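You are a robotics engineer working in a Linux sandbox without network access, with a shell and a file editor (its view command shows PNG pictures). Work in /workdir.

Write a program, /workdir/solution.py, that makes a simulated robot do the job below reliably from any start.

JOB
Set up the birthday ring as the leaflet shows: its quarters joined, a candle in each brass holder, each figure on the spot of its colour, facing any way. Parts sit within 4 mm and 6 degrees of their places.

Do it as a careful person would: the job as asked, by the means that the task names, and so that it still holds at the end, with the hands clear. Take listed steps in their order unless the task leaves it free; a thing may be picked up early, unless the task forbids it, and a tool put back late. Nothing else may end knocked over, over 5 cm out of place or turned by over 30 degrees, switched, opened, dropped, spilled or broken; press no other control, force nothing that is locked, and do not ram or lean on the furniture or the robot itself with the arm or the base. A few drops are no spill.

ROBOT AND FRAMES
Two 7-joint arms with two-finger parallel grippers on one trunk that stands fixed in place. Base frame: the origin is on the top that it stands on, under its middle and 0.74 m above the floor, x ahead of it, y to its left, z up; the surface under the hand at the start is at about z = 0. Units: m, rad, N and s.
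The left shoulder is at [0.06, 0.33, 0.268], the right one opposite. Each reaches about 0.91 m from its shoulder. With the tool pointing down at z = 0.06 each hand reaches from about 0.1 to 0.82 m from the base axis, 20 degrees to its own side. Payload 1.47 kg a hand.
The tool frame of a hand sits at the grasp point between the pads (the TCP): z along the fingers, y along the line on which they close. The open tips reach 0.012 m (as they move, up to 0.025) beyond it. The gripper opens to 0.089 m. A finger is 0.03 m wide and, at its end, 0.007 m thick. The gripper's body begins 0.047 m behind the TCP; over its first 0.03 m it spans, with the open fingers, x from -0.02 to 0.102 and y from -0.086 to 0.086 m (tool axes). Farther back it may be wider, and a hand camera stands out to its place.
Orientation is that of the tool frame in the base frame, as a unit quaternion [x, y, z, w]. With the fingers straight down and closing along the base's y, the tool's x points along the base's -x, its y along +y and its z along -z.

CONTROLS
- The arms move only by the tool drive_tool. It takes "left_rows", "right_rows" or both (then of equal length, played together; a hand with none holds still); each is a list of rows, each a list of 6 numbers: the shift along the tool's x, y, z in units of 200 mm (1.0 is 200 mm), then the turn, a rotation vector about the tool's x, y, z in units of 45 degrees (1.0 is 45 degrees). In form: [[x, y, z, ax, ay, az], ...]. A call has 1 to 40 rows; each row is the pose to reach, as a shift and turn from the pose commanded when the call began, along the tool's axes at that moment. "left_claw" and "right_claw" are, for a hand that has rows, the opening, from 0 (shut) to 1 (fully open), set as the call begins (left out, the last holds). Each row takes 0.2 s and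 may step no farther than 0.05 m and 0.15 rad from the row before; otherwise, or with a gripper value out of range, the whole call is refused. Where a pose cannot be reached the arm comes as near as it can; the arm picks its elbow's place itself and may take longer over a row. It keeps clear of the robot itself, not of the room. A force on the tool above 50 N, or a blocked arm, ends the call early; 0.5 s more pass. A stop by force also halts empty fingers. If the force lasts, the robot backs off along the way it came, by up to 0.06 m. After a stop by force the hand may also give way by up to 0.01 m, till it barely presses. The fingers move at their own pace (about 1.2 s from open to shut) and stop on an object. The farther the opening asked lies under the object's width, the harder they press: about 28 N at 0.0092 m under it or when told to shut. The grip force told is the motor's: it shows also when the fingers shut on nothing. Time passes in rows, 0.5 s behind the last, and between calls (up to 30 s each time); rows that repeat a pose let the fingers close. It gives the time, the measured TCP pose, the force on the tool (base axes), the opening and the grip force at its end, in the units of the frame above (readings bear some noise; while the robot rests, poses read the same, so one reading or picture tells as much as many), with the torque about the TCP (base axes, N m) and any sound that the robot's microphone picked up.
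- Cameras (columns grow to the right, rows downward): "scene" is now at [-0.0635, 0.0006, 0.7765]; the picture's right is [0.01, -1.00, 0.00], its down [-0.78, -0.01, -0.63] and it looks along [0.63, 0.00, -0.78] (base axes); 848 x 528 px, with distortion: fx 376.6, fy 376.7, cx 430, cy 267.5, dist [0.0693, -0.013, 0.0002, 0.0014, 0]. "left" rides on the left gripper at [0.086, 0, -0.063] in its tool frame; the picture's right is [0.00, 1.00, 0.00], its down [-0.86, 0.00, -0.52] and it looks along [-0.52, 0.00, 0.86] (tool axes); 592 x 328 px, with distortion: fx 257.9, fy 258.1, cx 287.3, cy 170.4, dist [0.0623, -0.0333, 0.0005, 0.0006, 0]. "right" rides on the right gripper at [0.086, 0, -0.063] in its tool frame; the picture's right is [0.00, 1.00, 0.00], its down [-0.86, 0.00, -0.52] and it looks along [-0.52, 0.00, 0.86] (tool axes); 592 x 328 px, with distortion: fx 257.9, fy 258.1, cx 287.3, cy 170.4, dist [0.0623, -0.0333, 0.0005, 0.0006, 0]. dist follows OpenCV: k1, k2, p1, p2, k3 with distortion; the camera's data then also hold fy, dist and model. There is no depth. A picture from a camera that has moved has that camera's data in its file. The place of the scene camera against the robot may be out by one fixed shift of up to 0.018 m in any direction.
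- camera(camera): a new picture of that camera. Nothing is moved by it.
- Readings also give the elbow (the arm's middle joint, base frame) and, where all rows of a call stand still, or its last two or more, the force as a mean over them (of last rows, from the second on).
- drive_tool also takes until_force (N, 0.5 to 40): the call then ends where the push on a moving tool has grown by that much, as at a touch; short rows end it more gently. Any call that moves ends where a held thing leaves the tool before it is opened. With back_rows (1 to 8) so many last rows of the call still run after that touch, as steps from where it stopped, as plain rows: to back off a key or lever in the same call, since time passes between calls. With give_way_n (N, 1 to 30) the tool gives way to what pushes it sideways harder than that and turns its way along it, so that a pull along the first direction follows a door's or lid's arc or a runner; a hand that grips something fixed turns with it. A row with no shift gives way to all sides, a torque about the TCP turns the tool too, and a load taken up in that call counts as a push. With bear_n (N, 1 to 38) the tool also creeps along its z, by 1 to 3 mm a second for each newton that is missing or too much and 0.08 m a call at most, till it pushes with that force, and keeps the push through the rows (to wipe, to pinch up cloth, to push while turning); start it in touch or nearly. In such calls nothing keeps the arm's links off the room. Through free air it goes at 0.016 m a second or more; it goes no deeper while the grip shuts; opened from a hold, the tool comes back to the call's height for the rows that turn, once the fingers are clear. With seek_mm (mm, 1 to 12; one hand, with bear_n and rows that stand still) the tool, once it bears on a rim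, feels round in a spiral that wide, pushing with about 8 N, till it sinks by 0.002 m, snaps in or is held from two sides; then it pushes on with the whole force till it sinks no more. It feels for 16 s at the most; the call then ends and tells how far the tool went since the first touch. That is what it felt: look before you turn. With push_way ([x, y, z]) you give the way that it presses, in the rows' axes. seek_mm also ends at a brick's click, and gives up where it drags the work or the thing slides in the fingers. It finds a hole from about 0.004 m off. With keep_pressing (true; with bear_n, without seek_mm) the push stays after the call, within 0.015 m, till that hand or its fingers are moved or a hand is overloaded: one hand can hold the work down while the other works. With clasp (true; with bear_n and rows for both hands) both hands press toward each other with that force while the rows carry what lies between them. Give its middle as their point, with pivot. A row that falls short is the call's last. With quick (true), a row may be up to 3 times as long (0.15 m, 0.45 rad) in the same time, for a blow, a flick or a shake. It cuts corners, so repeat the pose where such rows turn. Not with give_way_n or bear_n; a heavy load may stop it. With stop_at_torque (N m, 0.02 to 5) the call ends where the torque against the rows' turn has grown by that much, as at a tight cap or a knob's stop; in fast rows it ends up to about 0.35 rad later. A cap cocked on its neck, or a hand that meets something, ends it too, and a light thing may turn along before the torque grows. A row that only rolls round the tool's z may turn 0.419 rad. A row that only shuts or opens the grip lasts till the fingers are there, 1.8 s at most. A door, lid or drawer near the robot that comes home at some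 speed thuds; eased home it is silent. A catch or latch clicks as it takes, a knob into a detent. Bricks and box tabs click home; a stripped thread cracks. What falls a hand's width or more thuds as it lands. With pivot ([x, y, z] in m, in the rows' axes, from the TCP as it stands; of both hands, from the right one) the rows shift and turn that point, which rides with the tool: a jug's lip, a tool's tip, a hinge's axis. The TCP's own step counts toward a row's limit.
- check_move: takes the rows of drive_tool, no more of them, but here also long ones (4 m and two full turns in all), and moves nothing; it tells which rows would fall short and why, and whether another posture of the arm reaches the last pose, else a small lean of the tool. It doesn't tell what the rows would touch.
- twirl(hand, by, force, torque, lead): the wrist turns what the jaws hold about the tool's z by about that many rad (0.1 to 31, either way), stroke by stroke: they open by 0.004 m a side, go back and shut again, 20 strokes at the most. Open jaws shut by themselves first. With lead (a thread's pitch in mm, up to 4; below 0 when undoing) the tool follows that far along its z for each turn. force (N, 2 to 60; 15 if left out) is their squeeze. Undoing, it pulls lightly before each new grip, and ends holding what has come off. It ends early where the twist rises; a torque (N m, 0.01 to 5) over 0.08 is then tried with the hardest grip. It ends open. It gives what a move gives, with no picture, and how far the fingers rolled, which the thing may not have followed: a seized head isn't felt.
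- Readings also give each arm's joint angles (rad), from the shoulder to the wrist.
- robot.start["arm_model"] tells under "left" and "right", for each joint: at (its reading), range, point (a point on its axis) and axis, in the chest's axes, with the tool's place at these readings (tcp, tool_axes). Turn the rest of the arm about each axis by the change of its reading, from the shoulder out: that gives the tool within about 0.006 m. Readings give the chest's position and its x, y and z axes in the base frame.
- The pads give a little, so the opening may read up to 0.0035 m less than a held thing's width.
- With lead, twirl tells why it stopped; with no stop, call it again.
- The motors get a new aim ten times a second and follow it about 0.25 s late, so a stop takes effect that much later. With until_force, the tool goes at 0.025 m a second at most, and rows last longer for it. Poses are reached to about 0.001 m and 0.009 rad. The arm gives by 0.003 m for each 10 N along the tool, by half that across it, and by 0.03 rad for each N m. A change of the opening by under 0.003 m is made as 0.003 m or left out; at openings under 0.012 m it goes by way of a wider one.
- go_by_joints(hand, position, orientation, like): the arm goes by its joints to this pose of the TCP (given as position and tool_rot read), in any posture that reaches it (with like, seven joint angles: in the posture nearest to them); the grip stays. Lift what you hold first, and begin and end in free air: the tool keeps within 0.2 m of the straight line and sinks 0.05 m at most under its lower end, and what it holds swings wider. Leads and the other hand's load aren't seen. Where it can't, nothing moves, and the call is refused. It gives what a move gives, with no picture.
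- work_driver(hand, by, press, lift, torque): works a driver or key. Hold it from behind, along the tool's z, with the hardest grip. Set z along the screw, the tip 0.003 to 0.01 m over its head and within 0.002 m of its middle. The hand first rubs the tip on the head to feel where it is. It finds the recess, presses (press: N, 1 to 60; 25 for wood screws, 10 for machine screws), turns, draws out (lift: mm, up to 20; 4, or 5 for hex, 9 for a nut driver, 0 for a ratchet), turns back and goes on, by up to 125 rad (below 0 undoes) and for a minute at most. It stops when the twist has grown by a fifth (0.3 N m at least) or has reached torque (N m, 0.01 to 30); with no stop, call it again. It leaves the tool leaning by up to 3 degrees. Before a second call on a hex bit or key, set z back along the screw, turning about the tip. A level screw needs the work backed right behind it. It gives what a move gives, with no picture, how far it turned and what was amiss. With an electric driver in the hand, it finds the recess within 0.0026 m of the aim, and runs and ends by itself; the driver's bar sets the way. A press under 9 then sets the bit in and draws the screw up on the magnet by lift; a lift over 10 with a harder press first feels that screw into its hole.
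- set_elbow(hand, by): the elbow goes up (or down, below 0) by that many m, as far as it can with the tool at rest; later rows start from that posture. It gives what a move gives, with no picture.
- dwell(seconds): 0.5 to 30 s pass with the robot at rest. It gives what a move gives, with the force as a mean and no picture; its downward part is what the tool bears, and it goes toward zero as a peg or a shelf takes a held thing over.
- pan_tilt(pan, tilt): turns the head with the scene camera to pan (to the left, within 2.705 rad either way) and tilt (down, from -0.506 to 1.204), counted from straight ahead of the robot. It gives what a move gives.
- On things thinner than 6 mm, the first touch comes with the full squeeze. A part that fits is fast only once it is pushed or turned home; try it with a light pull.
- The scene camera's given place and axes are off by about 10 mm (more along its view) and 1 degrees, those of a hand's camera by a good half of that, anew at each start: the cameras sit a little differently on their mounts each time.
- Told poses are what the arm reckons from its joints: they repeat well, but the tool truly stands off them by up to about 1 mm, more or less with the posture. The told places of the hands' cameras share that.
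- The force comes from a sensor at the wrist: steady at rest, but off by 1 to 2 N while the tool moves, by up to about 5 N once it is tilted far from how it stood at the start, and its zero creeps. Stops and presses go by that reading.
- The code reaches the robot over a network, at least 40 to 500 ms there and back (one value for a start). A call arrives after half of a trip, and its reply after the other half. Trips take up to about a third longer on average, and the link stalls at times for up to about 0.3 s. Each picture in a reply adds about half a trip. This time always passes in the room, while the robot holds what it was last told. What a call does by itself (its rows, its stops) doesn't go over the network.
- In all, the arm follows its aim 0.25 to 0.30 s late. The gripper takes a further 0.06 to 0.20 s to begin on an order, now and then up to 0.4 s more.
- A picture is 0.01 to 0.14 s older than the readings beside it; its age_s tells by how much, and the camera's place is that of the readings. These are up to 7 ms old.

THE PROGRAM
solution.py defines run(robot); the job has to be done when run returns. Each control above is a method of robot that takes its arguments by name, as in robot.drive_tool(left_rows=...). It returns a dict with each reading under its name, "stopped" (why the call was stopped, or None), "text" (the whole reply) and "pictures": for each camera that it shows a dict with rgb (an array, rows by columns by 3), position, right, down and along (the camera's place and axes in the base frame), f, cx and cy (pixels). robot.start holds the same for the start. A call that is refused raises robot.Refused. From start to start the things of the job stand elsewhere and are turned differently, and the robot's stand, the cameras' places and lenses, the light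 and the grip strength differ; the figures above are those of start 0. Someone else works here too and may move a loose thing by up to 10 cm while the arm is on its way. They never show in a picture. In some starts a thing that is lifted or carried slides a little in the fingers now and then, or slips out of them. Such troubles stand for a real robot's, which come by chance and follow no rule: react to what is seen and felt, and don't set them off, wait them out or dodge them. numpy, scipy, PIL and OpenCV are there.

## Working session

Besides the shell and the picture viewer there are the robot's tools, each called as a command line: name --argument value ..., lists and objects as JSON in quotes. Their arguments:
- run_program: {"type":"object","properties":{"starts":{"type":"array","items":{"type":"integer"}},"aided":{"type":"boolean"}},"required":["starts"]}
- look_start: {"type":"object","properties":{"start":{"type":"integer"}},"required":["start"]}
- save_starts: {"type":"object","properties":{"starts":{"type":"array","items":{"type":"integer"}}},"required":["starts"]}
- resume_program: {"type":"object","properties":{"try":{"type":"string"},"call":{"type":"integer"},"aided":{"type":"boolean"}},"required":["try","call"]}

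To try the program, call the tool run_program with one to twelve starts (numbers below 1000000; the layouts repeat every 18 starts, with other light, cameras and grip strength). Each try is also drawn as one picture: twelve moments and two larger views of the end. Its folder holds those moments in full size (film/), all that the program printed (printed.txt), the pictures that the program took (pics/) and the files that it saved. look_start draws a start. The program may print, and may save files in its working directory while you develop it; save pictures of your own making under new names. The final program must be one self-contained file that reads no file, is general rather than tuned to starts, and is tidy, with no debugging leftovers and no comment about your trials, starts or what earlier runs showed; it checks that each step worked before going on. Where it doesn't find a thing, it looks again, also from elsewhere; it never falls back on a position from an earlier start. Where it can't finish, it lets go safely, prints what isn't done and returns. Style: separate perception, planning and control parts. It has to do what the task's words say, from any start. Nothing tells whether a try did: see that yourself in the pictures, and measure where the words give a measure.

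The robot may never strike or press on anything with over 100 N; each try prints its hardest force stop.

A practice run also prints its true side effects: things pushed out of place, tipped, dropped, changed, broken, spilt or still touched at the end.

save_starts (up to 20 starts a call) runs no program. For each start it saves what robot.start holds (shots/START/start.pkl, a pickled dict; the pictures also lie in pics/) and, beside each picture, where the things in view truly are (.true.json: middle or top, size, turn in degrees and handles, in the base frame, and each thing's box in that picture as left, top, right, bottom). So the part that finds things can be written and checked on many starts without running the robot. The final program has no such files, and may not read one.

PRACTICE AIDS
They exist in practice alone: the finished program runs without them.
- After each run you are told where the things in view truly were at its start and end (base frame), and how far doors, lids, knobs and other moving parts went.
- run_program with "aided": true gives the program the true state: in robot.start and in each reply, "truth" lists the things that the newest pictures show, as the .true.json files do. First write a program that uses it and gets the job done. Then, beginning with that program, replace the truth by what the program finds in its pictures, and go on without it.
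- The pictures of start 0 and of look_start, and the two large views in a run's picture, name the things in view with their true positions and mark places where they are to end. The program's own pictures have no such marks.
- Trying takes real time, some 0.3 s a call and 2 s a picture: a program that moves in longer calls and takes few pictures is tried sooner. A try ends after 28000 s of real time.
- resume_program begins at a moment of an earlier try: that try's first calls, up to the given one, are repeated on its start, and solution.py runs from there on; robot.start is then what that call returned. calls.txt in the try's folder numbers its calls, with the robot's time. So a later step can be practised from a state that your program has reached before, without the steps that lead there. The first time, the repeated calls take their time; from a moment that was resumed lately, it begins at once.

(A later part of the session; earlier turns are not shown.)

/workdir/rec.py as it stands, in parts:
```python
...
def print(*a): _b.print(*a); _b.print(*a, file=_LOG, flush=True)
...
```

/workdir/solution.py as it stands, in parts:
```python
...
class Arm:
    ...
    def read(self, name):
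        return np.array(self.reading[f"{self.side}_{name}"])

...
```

View /workdir/v/e1.png

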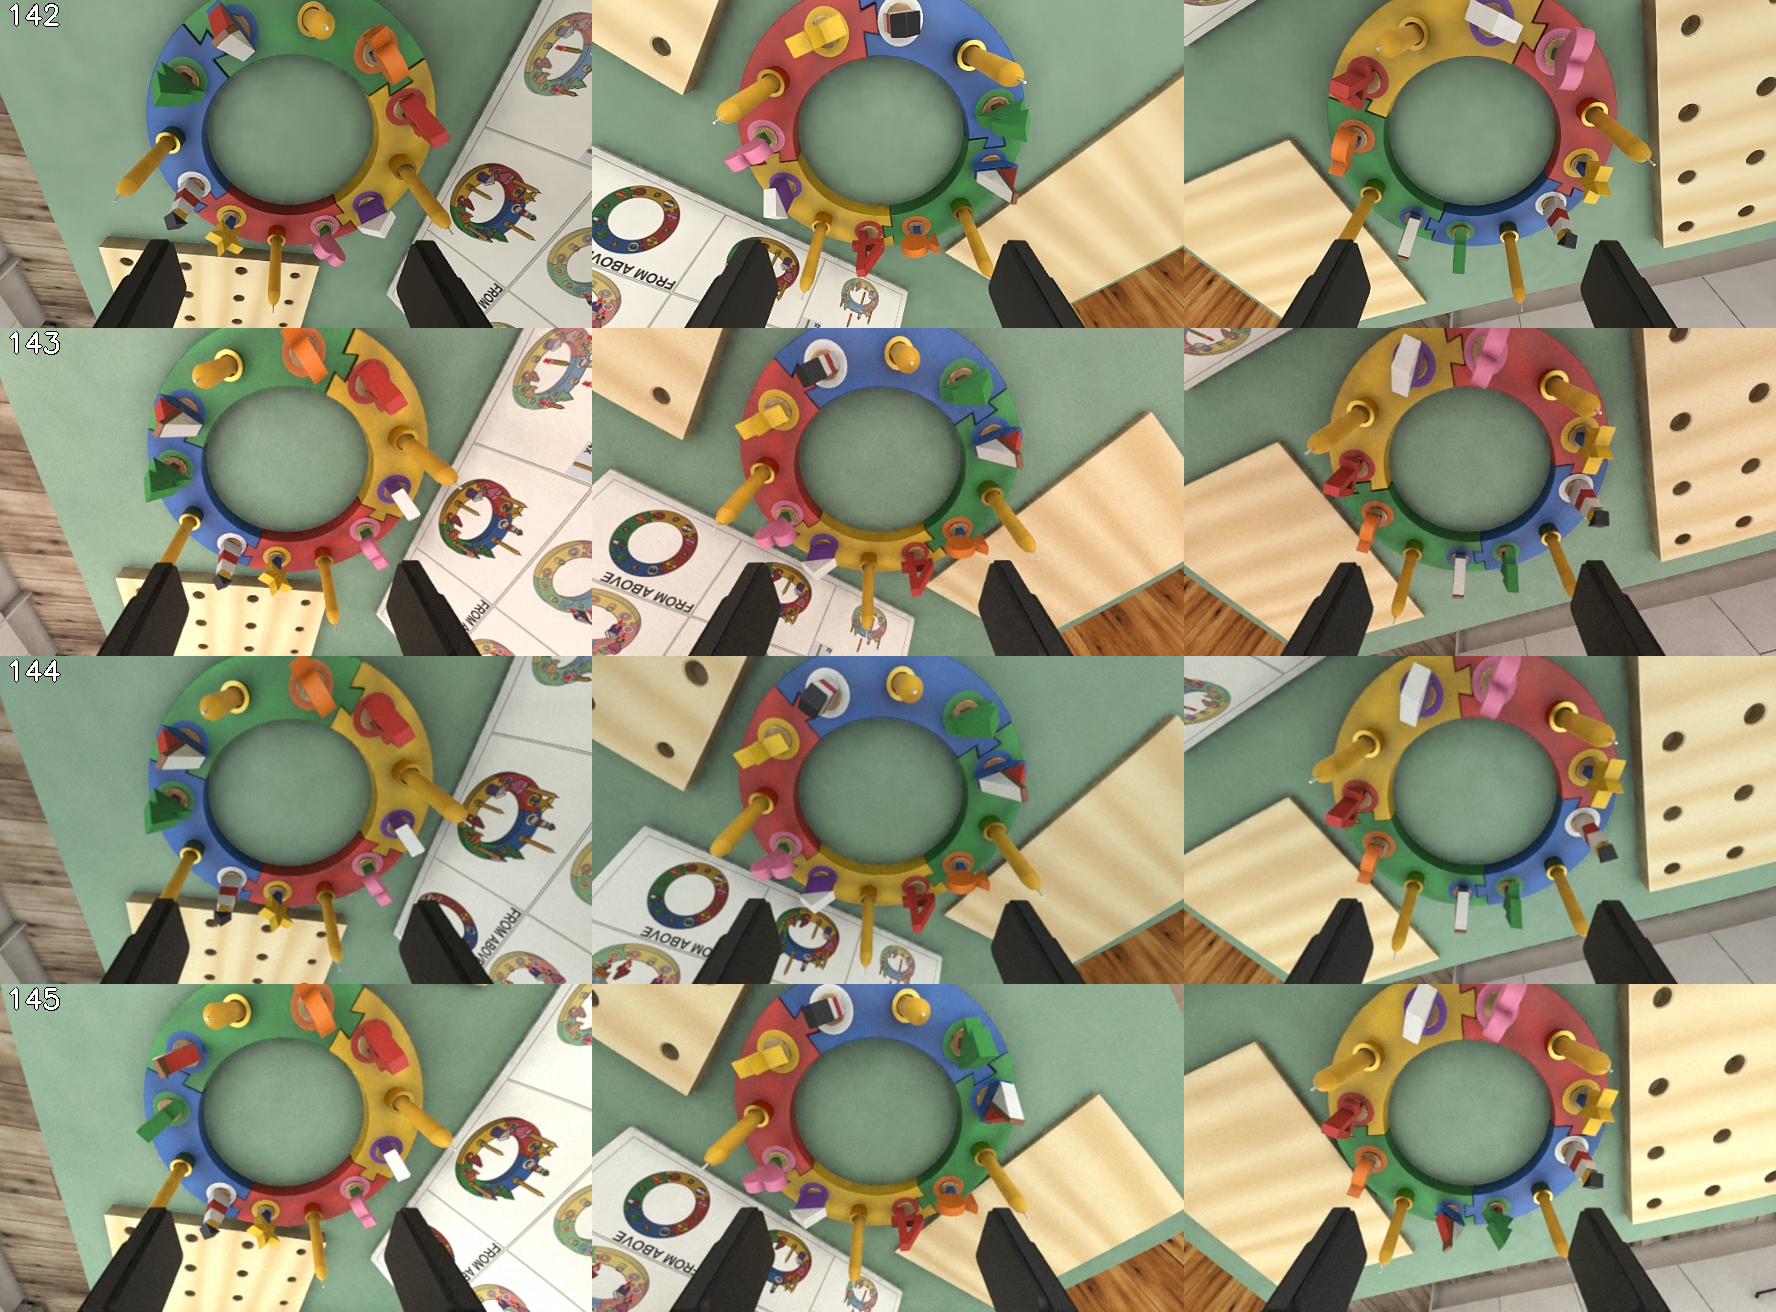

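View /workdir/v/e2.png

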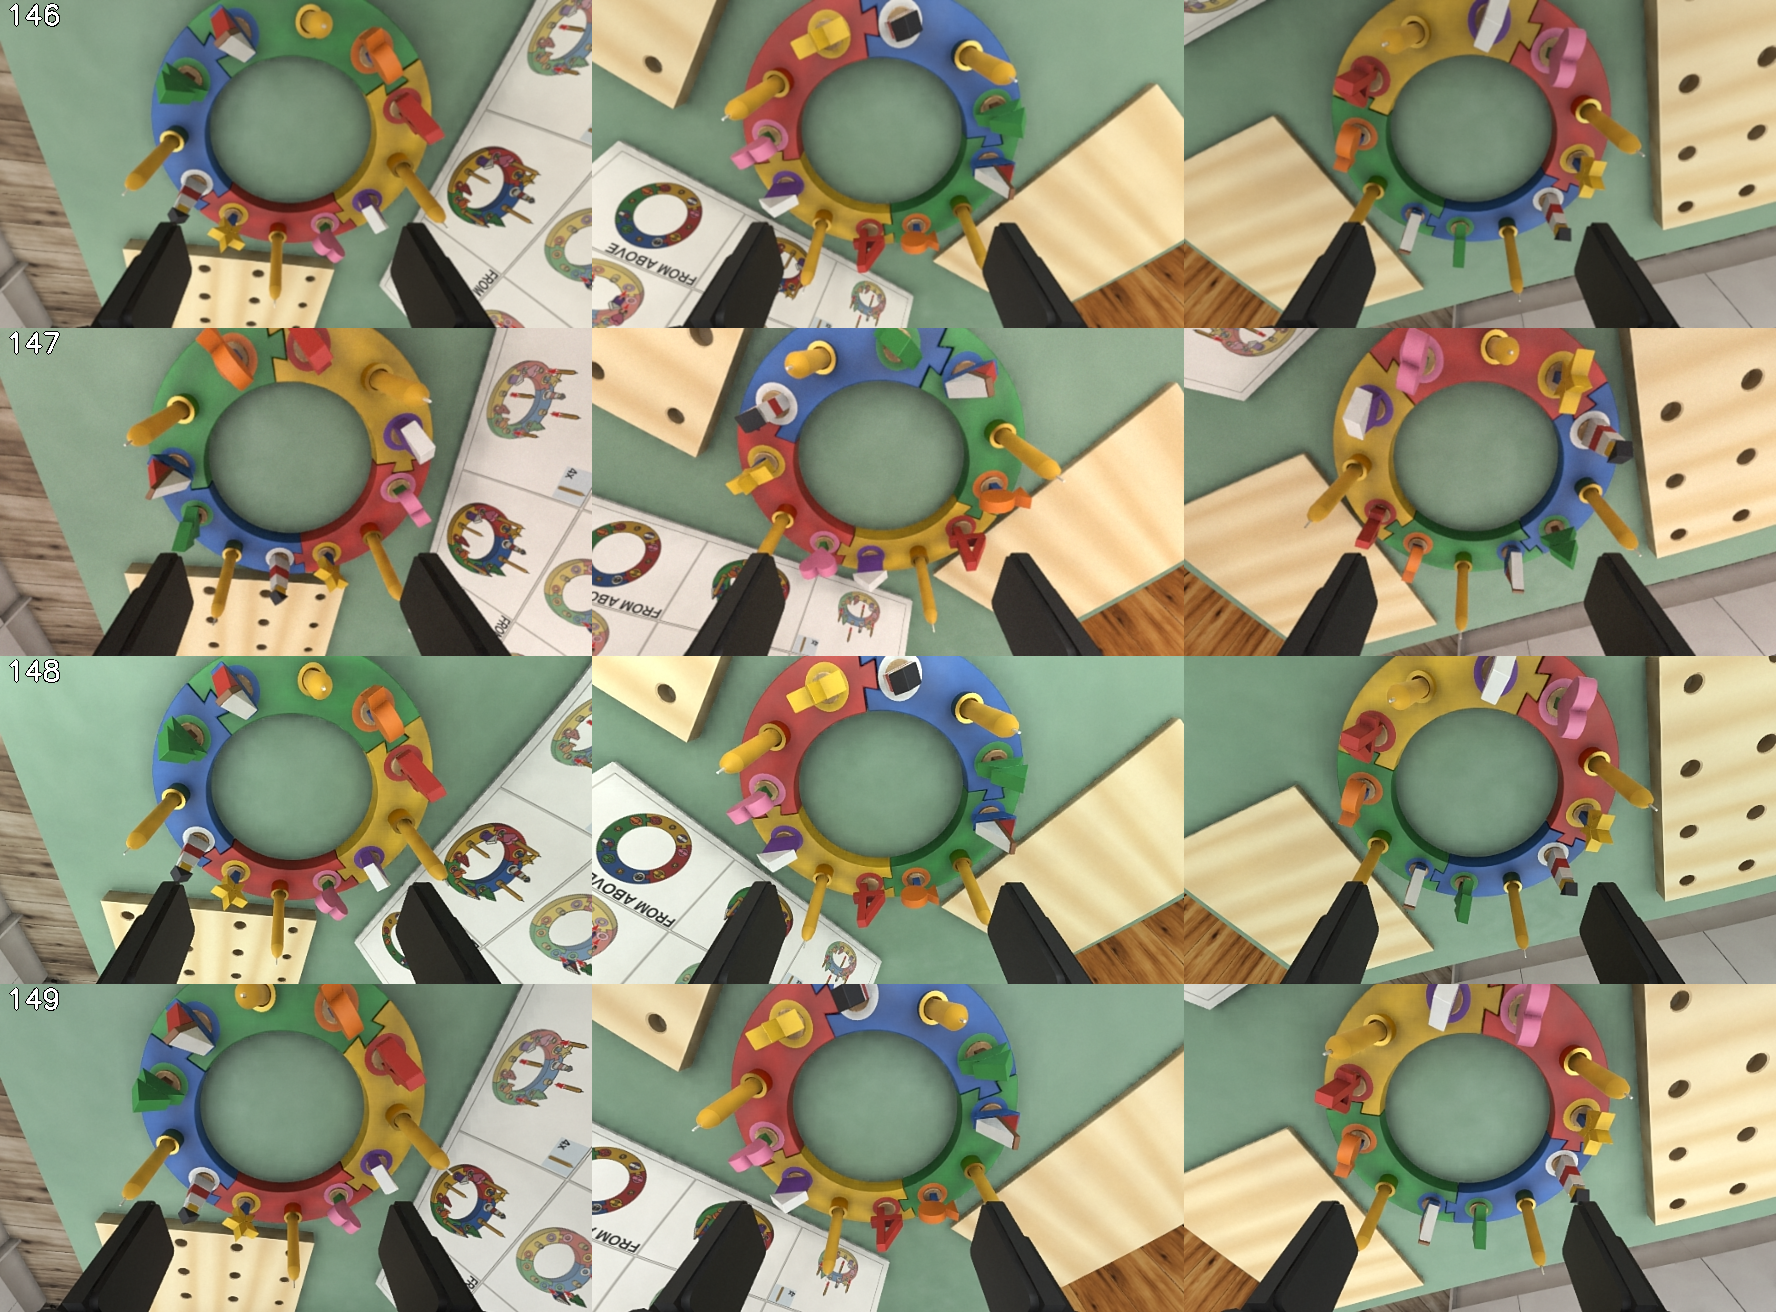

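View /workdir/v/e3.png

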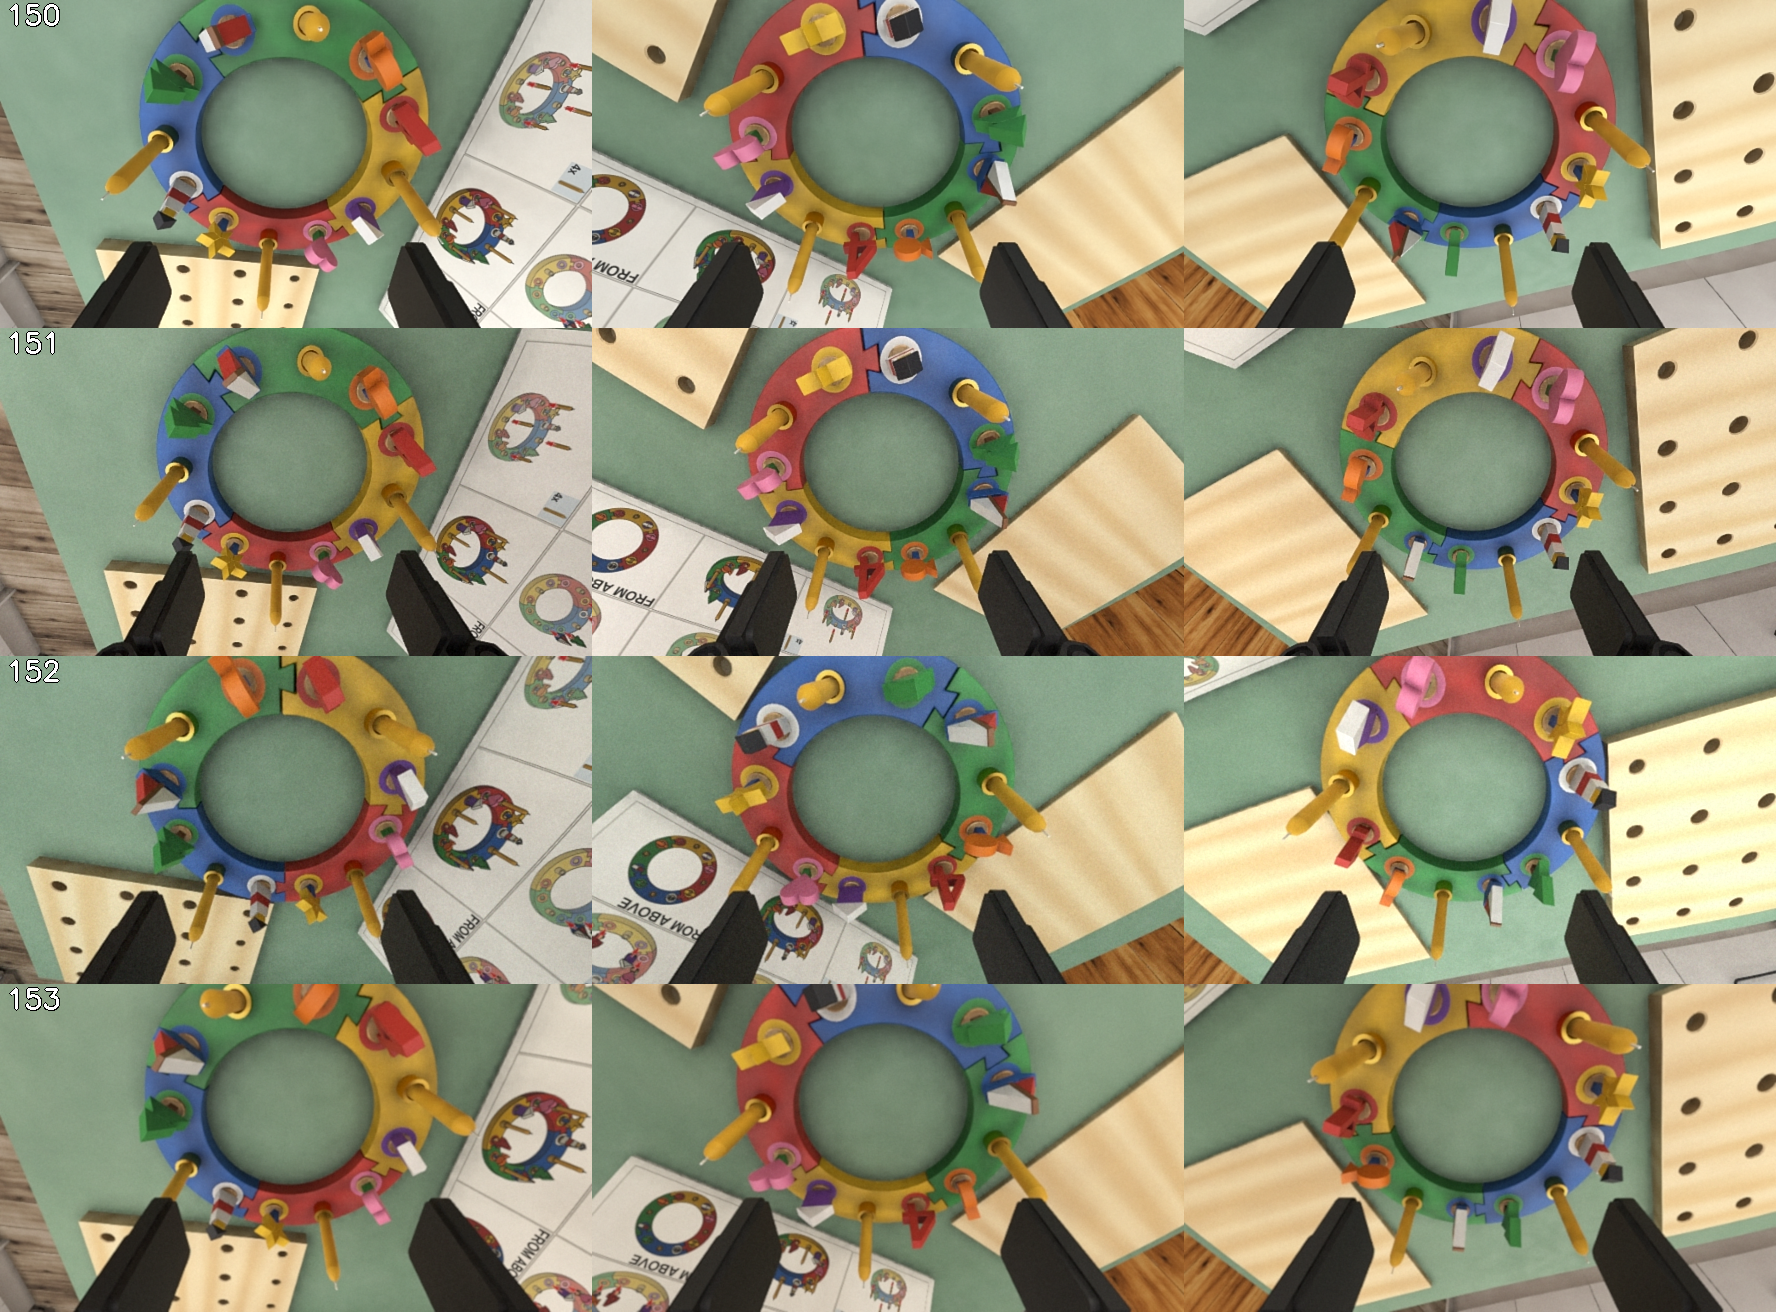

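```bash
cd /workdir && python -c "import ast,sys; ast.parse(open('solution.py').read()); print('parses')" && wc -l solution.py && grep -nE "open\(|truth|imwrite|pickle|\.save\(" solution.py; ls -d */ | head -30; for f in $(find . -path '*042*' -name 'solution.py' | head -3); do cmp solution.py $f && echo "same as $f"; done
```

```text
parses
2606 solution.py
bak/
pics/
runs/
shots/
src/
start0/
v/
same as ./runs/042_start148/solution.py
same as ./runs/042_start145/solution.py
same as ./runs/042_start147/solution.py
```

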